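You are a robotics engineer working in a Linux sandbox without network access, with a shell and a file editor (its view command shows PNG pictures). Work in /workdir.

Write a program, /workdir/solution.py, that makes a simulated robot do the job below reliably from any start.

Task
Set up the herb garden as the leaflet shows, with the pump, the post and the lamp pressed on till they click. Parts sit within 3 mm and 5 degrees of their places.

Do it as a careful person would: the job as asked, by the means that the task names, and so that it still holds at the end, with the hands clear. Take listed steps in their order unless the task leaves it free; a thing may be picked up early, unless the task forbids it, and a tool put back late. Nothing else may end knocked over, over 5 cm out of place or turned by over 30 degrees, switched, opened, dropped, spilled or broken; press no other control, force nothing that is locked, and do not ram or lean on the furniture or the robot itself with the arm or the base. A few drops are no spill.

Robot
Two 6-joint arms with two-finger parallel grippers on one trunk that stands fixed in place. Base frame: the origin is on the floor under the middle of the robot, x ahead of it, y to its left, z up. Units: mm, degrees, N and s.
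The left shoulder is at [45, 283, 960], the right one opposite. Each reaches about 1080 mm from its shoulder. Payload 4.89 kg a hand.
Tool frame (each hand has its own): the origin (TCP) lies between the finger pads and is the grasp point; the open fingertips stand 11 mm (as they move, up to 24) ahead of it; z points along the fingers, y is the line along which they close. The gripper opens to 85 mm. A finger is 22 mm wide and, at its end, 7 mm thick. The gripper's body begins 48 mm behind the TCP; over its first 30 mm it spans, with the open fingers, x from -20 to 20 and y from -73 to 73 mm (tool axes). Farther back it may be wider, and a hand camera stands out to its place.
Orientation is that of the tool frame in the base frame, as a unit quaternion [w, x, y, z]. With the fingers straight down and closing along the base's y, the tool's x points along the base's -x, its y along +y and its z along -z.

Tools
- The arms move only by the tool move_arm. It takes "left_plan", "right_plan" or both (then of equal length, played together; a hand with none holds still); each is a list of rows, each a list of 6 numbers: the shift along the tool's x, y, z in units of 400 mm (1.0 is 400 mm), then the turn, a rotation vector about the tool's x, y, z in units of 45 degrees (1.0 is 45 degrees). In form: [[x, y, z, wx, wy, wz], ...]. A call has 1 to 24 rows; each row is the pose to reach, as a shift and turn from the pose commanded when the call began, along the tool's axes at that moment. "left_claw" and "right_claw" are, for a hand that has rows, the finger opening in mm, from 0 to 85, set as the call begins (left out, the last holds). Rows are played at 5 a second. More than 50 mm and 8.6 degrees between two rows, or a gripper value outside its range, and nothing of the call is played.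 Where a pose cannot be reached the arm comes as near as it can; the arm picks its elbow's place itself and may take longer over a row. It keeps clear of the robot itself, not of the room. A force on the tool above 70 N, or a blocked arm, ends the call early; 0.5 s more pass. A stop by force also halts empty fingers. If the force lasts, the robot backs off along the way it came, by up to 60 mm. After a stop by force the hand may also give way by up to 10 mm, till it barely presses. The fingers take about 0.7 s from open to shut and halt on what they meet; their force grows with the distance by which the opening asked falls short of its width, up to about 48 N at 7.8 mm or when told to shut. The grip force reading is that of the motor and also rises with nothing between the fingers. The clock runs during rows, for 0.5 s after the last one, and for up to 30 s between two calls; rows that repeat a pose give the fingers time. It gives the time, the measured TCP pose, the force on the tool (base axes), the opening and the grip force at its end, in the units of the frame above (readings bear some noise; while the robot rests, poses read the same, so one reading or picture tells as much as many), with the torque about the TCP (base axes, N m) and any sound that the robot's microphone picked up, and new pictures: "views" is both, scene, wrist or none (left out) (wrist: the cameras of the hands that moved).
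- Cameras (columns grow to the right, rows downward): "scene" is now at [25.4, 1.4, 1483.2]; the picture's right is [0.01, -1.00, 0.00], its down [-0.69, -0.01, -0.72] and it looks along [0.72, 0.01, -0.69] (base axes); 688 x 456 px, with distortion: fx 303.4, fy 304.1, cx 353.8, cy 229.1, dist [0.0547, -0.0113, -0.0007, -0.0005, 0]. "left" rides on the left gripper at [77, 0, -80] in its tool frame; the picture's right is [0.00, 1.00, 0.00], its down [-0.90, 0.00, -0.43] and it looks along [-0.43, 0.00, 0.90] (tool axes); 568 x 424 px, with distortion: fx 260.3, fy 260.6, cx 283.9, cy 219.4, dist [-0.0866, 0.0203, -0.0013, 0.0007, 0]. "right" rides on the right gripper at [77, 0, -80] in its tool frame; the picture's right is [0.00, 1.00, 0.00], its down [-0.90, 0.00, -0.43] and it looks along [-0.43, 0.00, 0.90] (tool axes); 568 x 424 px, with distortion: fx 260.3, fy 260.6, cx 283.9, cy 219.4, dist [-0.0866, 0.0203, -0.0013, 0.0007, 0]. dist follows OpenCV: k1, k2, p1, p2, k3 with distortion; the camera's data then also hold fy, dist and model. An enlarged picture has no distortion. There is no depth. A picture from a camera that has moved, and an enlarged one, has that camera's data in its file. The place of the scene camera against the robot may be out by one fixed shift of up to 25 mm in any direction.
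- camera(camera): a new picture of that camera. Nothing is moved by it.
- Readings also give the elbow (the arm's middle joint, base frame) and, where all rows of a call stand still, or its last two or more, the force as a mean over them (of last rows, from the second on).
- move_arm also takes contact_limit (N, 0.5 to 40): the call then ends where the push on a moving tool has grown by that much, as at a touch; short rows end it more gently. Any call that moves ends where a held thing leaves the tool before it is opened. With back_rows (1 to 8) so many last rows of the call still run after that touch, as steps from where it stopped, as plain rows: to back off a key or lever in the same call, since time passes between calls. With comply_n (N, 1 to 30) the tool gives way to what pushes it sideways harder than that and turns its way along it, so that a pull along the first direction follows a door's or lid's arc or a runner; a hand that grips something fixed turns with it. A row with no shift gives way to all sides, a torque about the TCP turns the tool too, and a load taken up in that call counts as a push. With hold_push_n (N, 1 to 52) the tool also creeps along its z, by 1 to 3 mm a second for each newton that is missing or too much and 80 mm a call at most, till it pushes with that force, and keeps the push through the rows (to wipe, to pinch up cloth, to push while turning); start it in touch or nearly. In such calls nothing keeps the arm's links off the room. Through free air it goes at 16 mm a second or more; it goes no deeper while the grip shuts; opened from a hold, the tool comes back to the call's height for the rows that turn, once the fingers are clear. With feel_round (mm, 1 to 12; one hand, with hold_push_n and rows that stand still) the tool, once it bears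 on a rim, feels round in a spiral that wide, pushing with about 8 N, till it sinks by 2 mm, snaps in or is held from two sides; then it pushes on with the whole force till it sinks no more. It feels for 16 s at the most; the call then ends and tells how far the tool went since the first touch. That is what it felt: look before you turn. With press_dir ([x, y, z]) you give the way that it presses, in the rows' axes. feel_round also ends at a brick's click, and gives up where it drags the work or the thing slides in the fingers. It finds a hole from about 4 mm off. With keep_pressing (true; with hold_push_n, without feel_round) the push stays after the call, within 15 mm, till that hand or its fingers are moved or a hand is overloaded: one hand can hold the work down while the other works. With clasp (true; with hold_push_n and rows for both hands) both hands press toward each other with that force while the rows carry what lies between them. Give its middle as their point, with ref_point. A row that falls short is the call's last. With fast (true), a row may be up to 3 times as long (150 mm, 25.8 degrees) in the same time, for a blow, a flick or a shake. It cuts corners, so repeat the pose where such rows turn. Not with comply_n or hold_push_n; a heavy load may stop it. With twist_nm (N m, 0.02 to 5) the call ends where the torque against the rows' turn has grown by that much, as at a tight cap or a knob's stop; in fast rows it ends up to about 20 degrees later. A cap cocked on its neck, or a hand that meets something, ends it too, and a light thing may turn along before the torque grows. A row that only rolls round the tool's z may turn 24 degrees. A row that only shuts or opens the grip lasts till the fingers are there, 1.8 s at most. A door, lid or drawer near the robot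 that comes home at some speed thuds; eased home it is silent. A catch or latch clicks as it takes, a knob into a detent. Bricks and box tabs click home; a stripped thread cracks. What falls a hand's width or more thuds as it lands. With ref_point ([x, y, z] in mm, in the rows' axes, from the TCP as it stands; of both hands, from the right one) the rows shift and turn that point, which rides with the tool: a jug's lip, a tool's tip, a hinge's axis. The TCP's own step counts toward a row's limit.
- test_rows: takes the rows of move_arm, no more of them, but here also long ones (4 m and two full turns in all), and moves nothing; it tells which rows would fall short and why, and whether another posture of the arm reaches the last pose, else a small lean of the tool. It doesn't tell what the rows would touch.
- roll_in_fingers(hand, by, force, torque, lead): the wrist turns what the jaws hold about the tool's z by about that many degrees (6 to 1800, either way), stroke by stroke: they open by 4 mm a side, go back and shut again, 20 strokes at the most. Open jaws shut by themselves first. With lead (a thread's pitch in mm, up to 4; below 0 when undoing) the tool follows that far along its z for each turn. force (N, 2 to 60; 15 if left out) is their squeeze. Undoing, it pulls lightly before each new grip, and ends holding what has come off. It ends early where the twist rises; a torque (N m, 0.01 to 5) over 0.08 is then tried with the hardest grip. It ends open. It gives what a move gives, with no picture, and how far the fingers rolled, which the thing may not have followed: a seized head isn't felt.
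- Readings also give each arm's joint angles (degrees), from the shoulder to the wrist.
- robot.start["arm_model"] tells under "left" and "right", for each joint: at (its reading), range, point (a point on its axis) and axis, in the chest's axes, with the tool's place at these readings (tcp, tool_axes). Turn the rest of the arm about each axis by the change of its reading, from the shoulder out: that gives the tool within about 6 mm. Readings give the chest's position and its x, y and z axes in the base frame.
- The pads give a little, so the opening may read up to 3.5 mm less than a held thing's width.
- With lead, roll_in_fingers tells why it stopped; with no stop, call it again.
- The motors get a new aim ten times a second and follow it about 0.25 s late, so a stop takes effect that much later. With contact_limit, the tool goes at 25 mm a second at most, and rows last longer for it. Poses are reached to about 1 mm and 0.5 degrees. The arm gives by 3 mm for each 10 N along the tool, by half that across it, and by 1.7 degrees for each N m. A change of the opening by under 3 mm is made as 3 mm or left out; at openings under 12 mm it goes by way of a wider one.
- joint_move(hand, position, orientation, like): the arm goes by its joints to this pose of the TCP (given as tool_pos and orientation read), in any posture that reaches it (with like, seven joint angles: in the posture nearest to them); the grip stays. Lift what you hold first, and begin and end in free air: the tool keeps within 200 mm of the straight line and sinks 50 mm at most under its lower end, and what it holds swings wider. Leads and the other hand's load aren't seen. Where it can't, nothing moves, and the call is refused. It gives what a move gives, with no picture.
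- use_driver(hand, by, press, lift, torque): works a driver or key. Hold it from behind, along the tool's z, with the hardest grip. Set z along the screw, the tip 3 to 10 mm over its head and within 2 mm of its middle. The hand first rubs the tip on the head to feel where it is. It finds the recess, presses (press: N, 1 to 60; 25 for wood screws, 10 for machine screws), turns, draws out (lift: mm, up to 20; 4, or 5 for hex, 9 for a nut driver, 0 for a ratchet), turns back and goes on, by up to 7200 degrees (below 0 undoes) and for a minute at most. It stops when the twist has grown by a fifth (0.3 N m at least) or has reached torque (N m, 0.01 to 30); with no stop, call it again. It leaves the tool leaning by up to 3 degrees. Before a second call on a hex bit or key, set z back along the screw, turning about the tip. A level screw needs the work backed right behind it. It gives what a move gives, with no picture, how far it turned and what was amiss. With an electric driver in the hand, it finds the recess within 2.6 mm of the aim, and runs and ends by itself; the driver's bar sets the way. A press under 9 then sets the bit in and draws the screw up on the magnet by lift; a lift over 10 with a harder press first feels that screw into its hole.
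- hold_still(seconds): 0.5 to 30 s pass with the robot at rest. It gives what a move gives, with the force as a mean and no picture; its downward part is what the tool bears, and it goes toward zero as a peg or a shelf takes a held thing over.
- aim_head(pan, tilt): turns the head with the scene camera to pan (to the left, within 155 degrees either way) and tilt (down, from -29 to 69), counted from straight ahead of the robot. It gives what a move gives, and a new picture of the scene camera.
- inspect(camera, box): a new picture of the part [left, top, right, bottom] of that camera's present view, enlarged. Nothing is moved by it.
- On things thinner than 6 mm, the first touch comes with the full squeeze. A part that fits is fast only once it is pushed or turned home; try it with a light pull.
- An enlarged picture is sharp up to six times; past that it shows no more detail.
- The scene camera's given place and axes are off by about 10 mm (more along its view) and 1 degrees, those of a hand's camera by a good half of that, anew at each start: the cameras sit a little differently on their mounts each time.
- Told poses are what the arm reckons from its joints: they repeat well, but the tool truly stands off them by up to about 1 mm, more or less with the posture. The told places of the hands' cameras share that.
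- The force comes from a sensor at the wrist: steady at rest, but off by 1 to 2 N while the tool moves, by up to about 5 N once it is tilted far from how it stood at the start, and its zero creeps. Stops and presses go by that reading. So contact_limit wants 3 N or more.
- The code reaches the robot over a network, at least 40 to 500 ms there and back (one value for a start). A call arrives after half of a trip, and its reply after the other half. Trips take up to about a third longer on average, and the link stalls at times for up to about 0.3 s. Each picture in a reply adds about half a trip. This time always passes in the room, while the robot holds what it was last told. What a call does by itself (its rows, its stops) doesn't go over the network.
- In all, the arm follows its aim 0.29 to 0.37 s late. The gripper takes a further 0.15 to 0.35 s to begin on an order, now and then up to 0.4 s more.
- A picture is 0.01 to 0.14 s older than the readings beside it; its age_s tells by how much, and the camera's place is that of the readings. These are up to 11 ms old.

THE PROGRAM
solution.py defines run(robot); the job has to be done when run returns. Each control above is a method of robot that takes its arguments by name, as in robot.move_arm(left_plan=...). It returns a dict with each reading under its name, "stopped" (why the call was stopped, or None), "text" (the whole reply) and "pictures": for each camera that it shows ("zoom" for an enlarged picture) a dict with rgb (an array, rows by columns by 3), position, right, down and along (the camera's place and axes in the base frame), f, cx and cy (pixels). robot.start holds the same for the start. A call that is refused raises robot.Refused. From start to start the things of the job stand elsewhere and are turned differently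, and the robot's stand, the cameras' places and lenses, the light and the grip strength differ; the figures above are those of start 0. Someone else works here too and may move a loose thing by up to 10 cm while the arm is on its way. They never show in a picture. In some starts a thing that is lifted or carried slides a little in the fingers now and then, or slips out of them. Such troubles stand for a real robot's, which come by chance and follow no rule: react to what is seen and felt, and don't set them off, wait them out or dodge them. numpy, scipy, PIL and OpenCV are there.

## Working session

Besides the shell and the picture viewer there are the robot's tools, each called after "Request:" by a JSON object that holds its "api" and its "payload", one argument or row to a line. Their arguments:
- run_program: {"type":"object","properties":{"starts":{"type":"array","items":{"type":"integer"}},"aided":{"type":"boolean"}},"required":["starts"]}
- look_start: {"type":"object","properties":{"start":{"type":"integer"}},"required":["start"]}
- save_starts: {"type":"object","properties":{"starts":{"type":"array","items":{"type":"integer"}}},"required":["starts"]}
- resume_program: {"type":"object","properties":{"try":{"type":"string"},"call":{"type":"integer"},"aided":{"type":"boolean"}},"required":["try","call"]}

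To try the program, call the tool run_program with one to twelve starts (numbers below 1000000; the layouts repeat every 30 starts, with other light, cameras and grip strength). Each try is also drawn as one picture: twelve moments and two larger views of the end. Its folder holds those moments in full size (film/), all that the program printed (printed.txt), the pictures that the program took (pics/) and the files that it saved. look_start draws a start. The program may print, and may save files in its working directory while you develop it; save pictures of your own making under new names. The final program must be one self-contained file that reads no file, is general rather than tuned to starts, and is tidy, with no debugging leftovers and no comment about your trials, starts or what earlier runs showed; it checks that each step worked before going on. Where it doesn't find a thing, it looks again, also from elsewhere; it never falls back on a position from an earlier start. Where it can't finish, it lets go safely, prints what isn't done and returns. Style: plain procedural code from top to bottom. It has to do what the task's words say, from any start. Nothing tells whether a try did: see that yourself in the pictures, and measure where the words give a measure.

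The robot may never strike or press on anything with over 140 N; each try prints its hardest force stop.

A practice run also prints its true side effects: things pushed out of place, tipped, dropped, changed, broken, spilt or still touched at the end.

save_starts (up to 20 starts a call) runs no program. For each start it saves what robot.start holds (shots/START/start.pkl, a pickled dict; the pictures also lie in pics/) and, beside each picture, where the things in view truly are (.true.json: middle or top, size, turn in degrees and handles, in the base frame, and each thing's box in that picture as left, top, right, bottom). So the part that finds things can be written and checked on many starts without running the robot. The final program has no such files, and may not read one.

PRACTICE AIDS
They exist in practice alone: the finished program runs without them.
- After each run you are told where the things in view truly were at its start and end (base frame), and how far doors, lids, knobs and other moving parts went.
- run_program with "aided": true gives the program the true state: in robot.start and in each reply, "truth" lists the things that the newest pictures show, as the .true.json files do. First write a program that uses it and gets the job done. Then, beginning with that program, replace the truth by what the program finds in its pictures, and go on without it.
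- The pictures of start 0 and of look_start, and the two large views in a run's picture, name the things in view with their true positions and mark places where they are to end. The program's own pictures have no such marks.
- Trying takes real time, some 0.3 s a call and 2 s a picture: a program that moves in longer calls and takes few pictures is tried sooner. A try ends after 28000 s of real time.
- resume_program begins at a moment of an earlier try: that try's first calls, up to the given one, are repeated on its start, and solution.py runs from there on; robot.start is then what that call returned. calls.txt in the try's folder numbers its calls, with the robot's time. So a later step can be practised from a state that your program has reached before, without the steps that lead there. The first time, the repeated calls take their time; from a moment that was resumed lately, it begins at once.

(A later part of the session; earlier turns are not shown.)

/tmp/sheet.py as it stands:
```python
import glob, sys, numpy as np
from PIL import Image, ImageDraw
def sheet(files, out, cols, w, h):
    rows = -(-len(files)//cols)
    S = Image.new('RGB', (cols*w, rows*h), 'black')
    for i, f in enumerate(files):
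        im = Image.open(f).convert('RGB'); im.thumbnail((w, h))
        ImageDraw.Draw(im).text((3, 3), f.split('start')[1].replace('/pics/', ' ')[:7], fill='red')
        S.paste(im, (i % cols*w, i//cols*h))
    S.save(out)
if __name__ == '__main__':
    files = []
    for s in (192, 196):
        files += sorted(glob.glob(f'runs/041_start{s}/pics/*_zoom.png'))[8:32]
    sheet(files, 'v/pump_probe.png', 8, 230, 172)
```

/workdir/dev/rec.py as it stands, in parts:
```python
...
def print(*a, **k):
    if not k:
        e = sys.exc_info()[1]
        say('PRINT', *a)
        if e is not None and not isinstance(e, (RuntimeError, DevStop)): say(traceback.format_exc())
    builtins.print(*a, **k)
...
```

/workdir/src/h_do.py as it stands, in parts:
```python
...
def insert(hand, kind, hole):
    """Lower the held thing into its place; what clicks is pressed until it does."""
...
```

View /workdir/v/pump_probe.png

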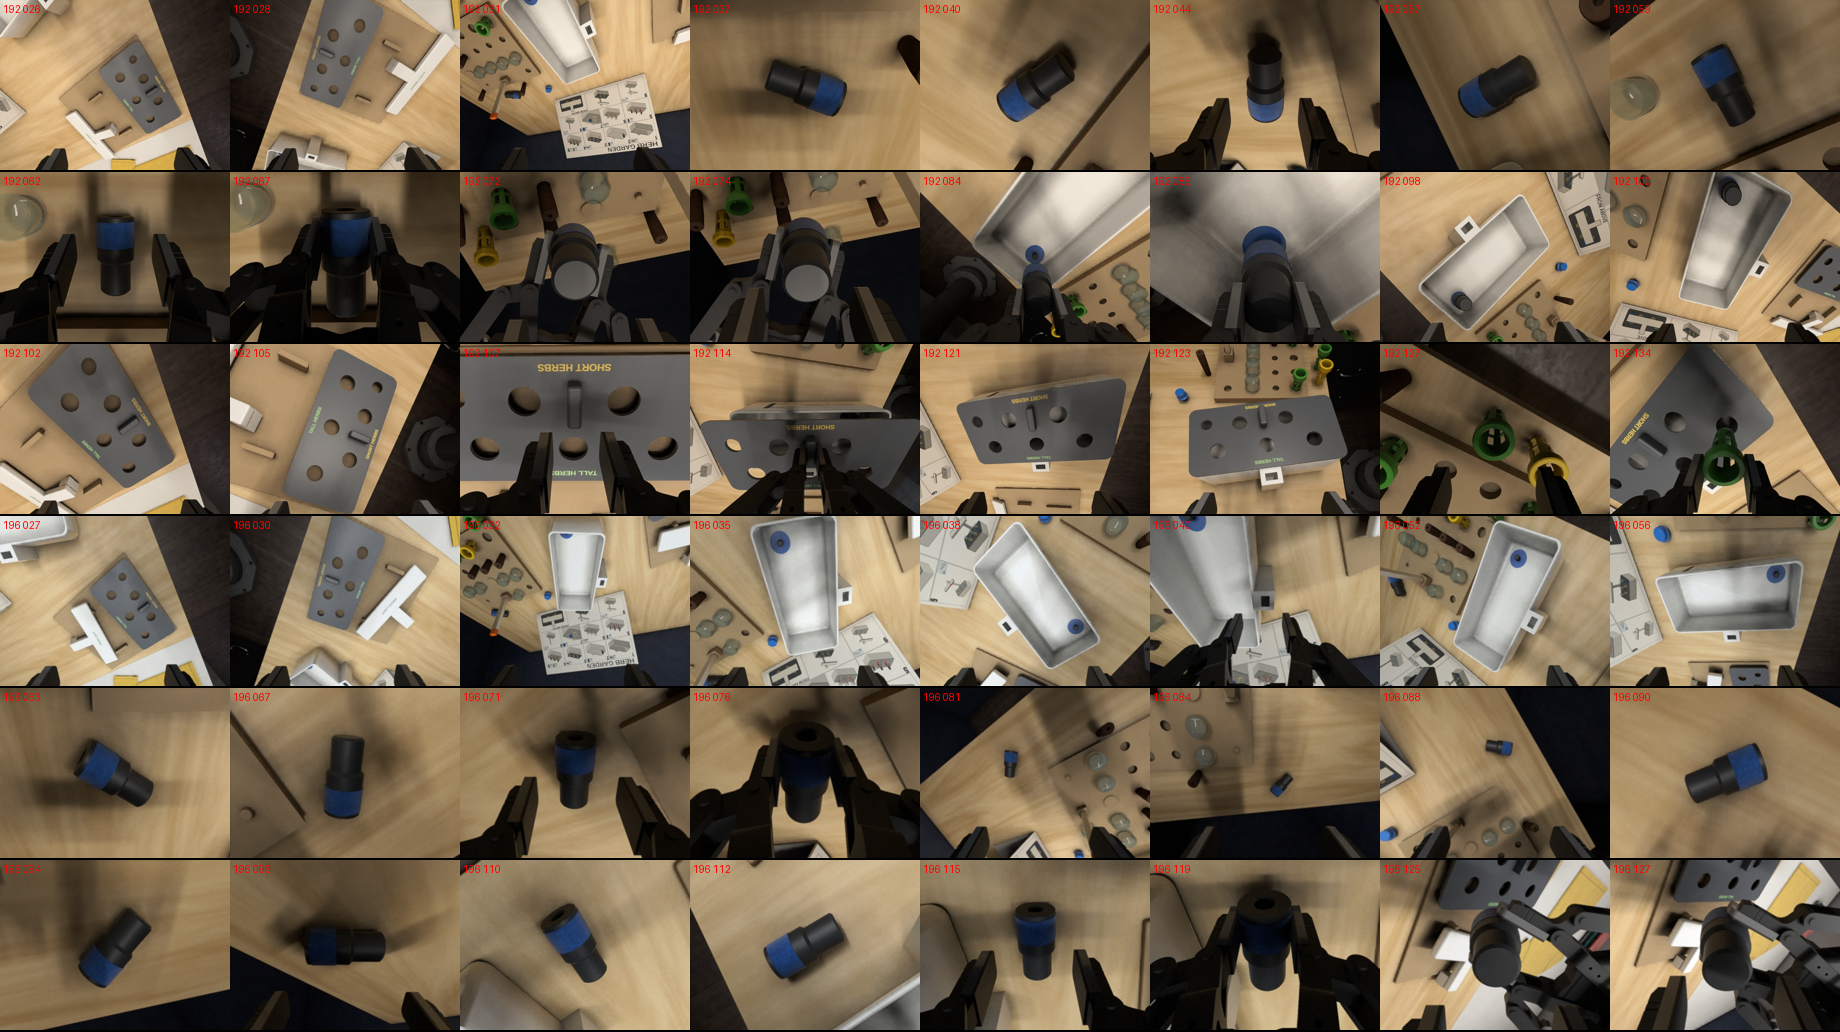

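```bash
cd /workdir && cat > /tmp/sheet2.py <<'E'
import glob, sys, numpy as np, cv2
sys.path.insert(0, '/tmp')
from sheet import sheet
files = []
for s in range(192, 204):
    fs = sorted(glob.glob(f'runs/041_start{s}/pics/*_zoom.png'), key=lambda f: int(f.split('/')[-1].split('_')[0]))[:60]
    sc = []
    for f in fs:
        im = cv2.imread(f).astype(float); h, w = im.shape[:2]
        top = im[:h//2]; grey = ((top.max(2) - top.min(2)) / (top.max(2) + 1) < .22) & (top.max(2) > 70)
        mid = im[h//4:h*3//4, w//3:w*2//3]; blue = (mid[..., 0] > 1.5 * mid[..., 2] + 8).mean()
        sc.append(grey.mean() * (blue > .04))
    k = int(np.argmax(sc)); print(s, fs[k], round(sc[k], 2))
    files += fs[k:k + 3]
sheet(files, 'v/pump_all.png', 6, 320, 240)
E
python3 /tmp/sheet2.py
```

```text
192 runs/041_start192/pics/086_zoom.png 0.88
193 runs/041_start193/pics/067_zoom.png 0.91
194 runs/041_start194/pics/082_zoom.png 0.44
195 runs/041_start195/pics/091_zoom.png 0.56
196 runs/041_start196/pics/138_zoom.png 0.58
197 runs/041_start197/pics/057_zoom.png 0.0
198 runs/041_start198/pics/090_zoom.png 0.89
199 runs/041_start199/pics/093_zoom.png 0.82
200 runs/041_start200/pics/122_zoom.png 0.9
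201 runs/041_start201/pics/094_zoom.png 0.56
202 runs/041_start202/pics/105_zoom.png 0.85
203 runs/041_start203/pics/105_zoom.png 0.94
```

View /workdir/v/pump_all.png

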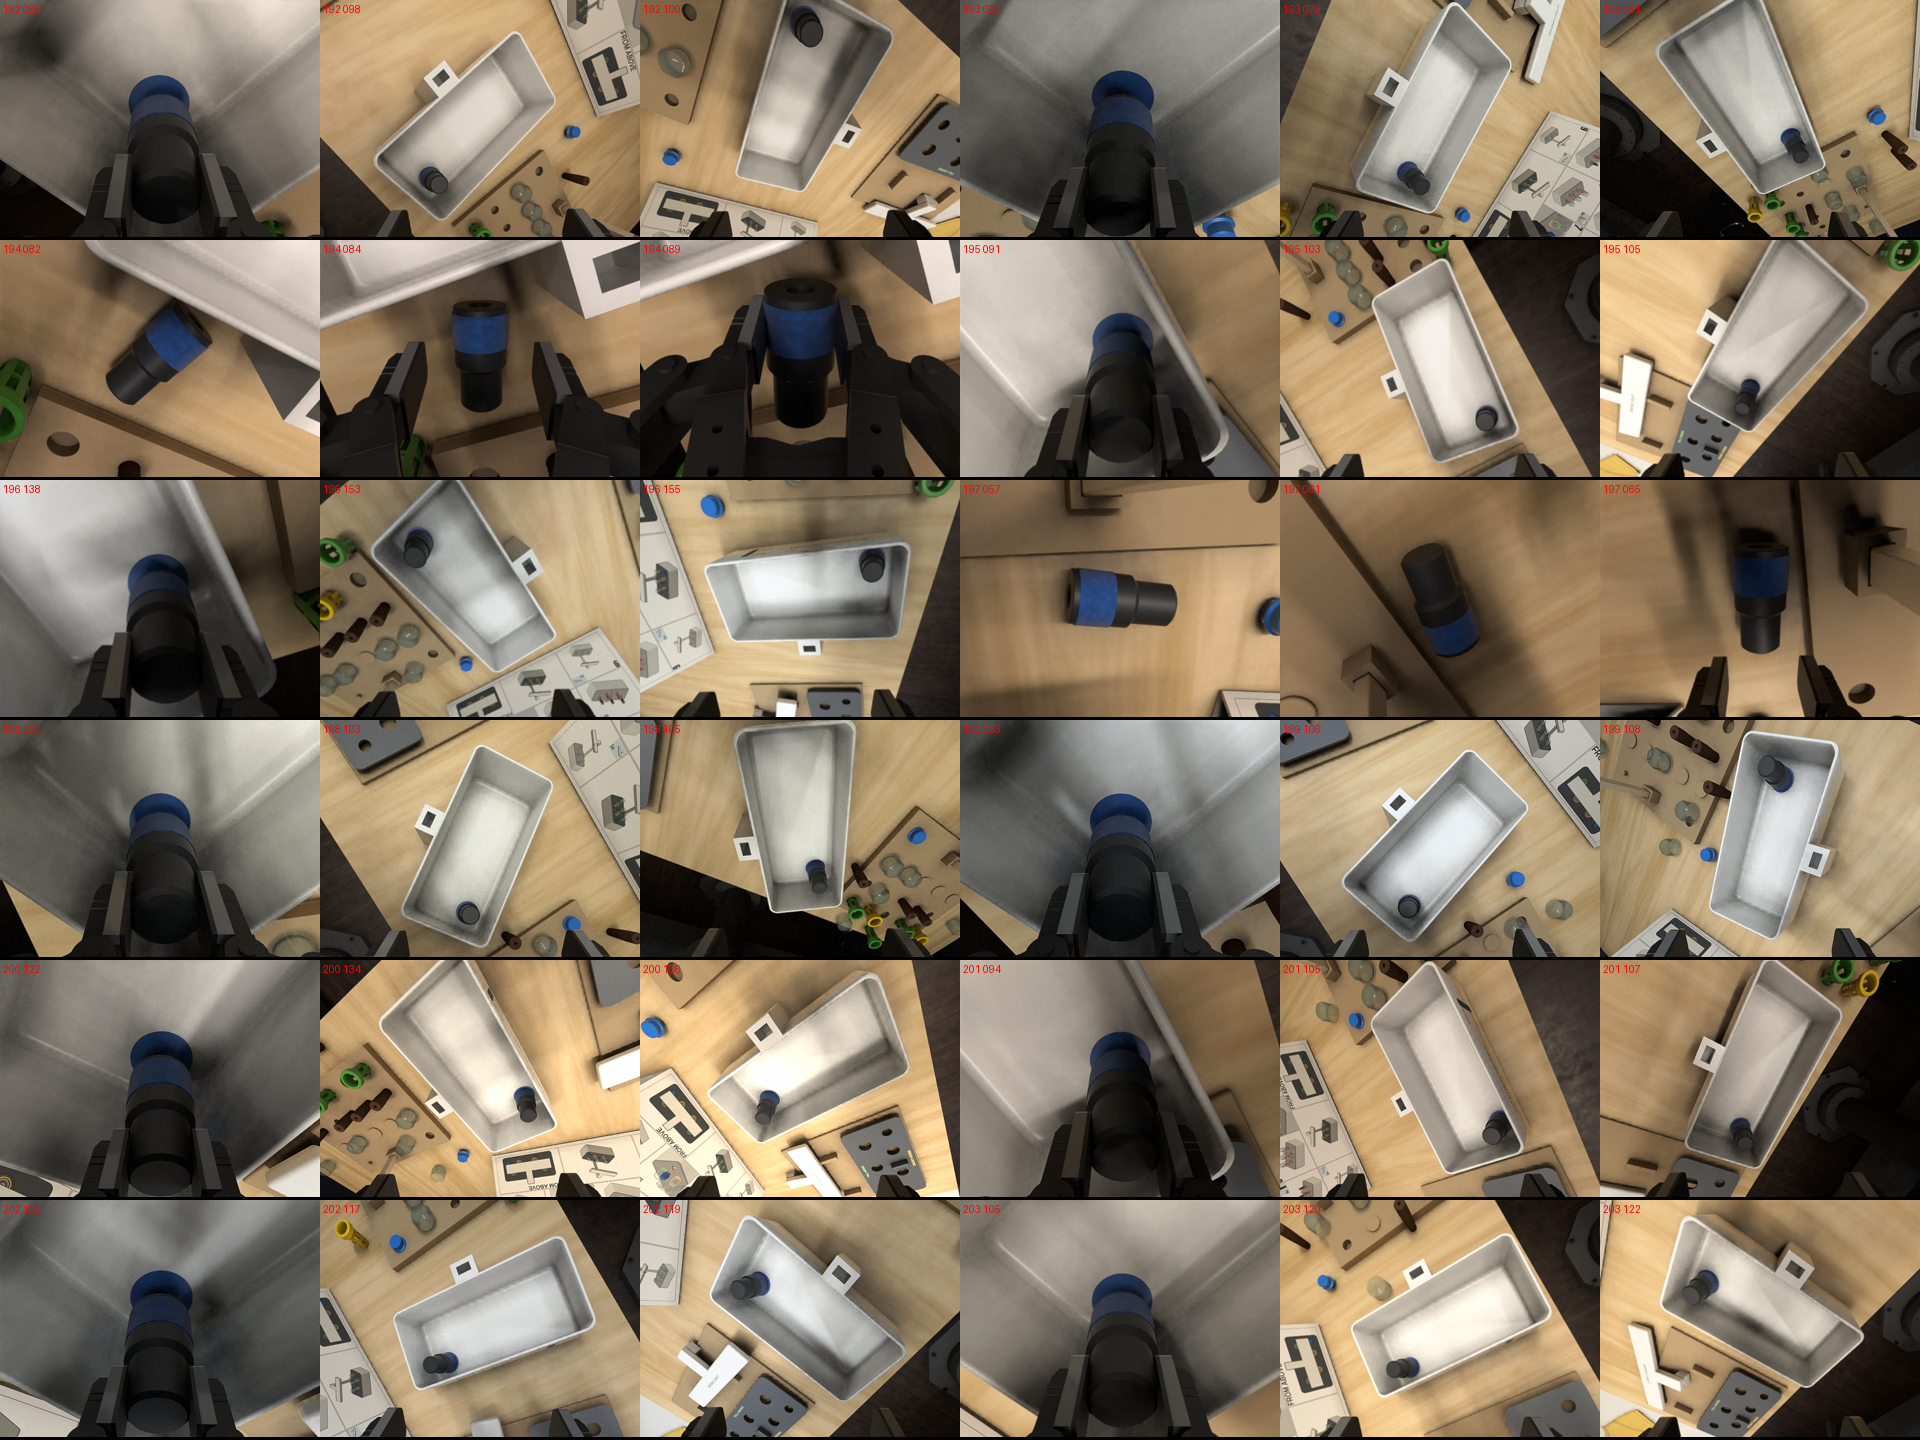

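```bash
cd /workdir && cat > /tmp/sheet3.py <<'E'
import glob, sys
sys.path.insert(0, '/tmp')
from sheet import sheet
def pics(s): return sorted(glob.glob(f'runs/041_start{s}/pics/*_zoom.png'), key=lambda f: int(f.split('/')[-1].split('_')[0]))
def num(f): return int(f.split('/')[-1].split('_')[0])
files = [f for f in pics(194) if num(f) > 89][:12] + [f for f in pics(197) if num(f) > 65][:18]
seat = {192: 86, 193: 67, 195: 91, 196: 138, 198: 90, 199: 93, 200: 122, 201: 94, 202: 105, 203: 105}
files += [[f for f in pics(s) if num(f) > n][2] for s, n in seat.items()]
sheet(files, 'v/pump_rest.png', 8, 240, 180)
E
python3 /tmp/sheet3.py
```

```text
(no output)
```

View /workdir/v/pump_rest.png

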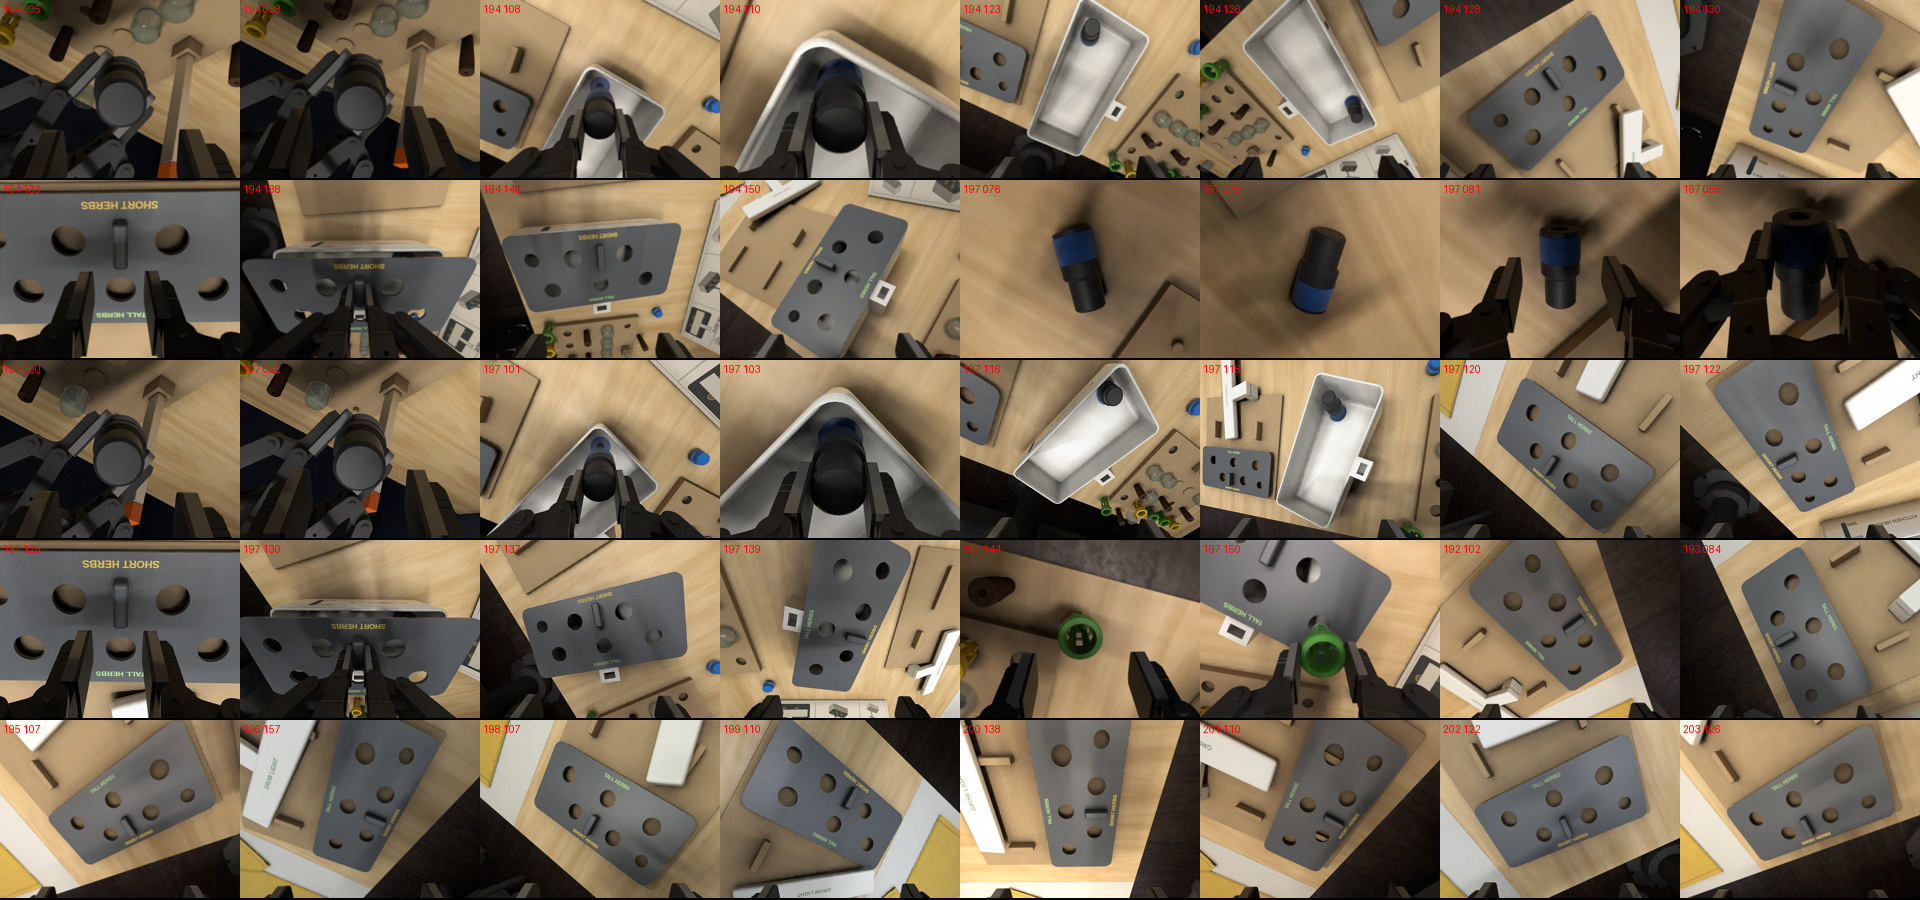

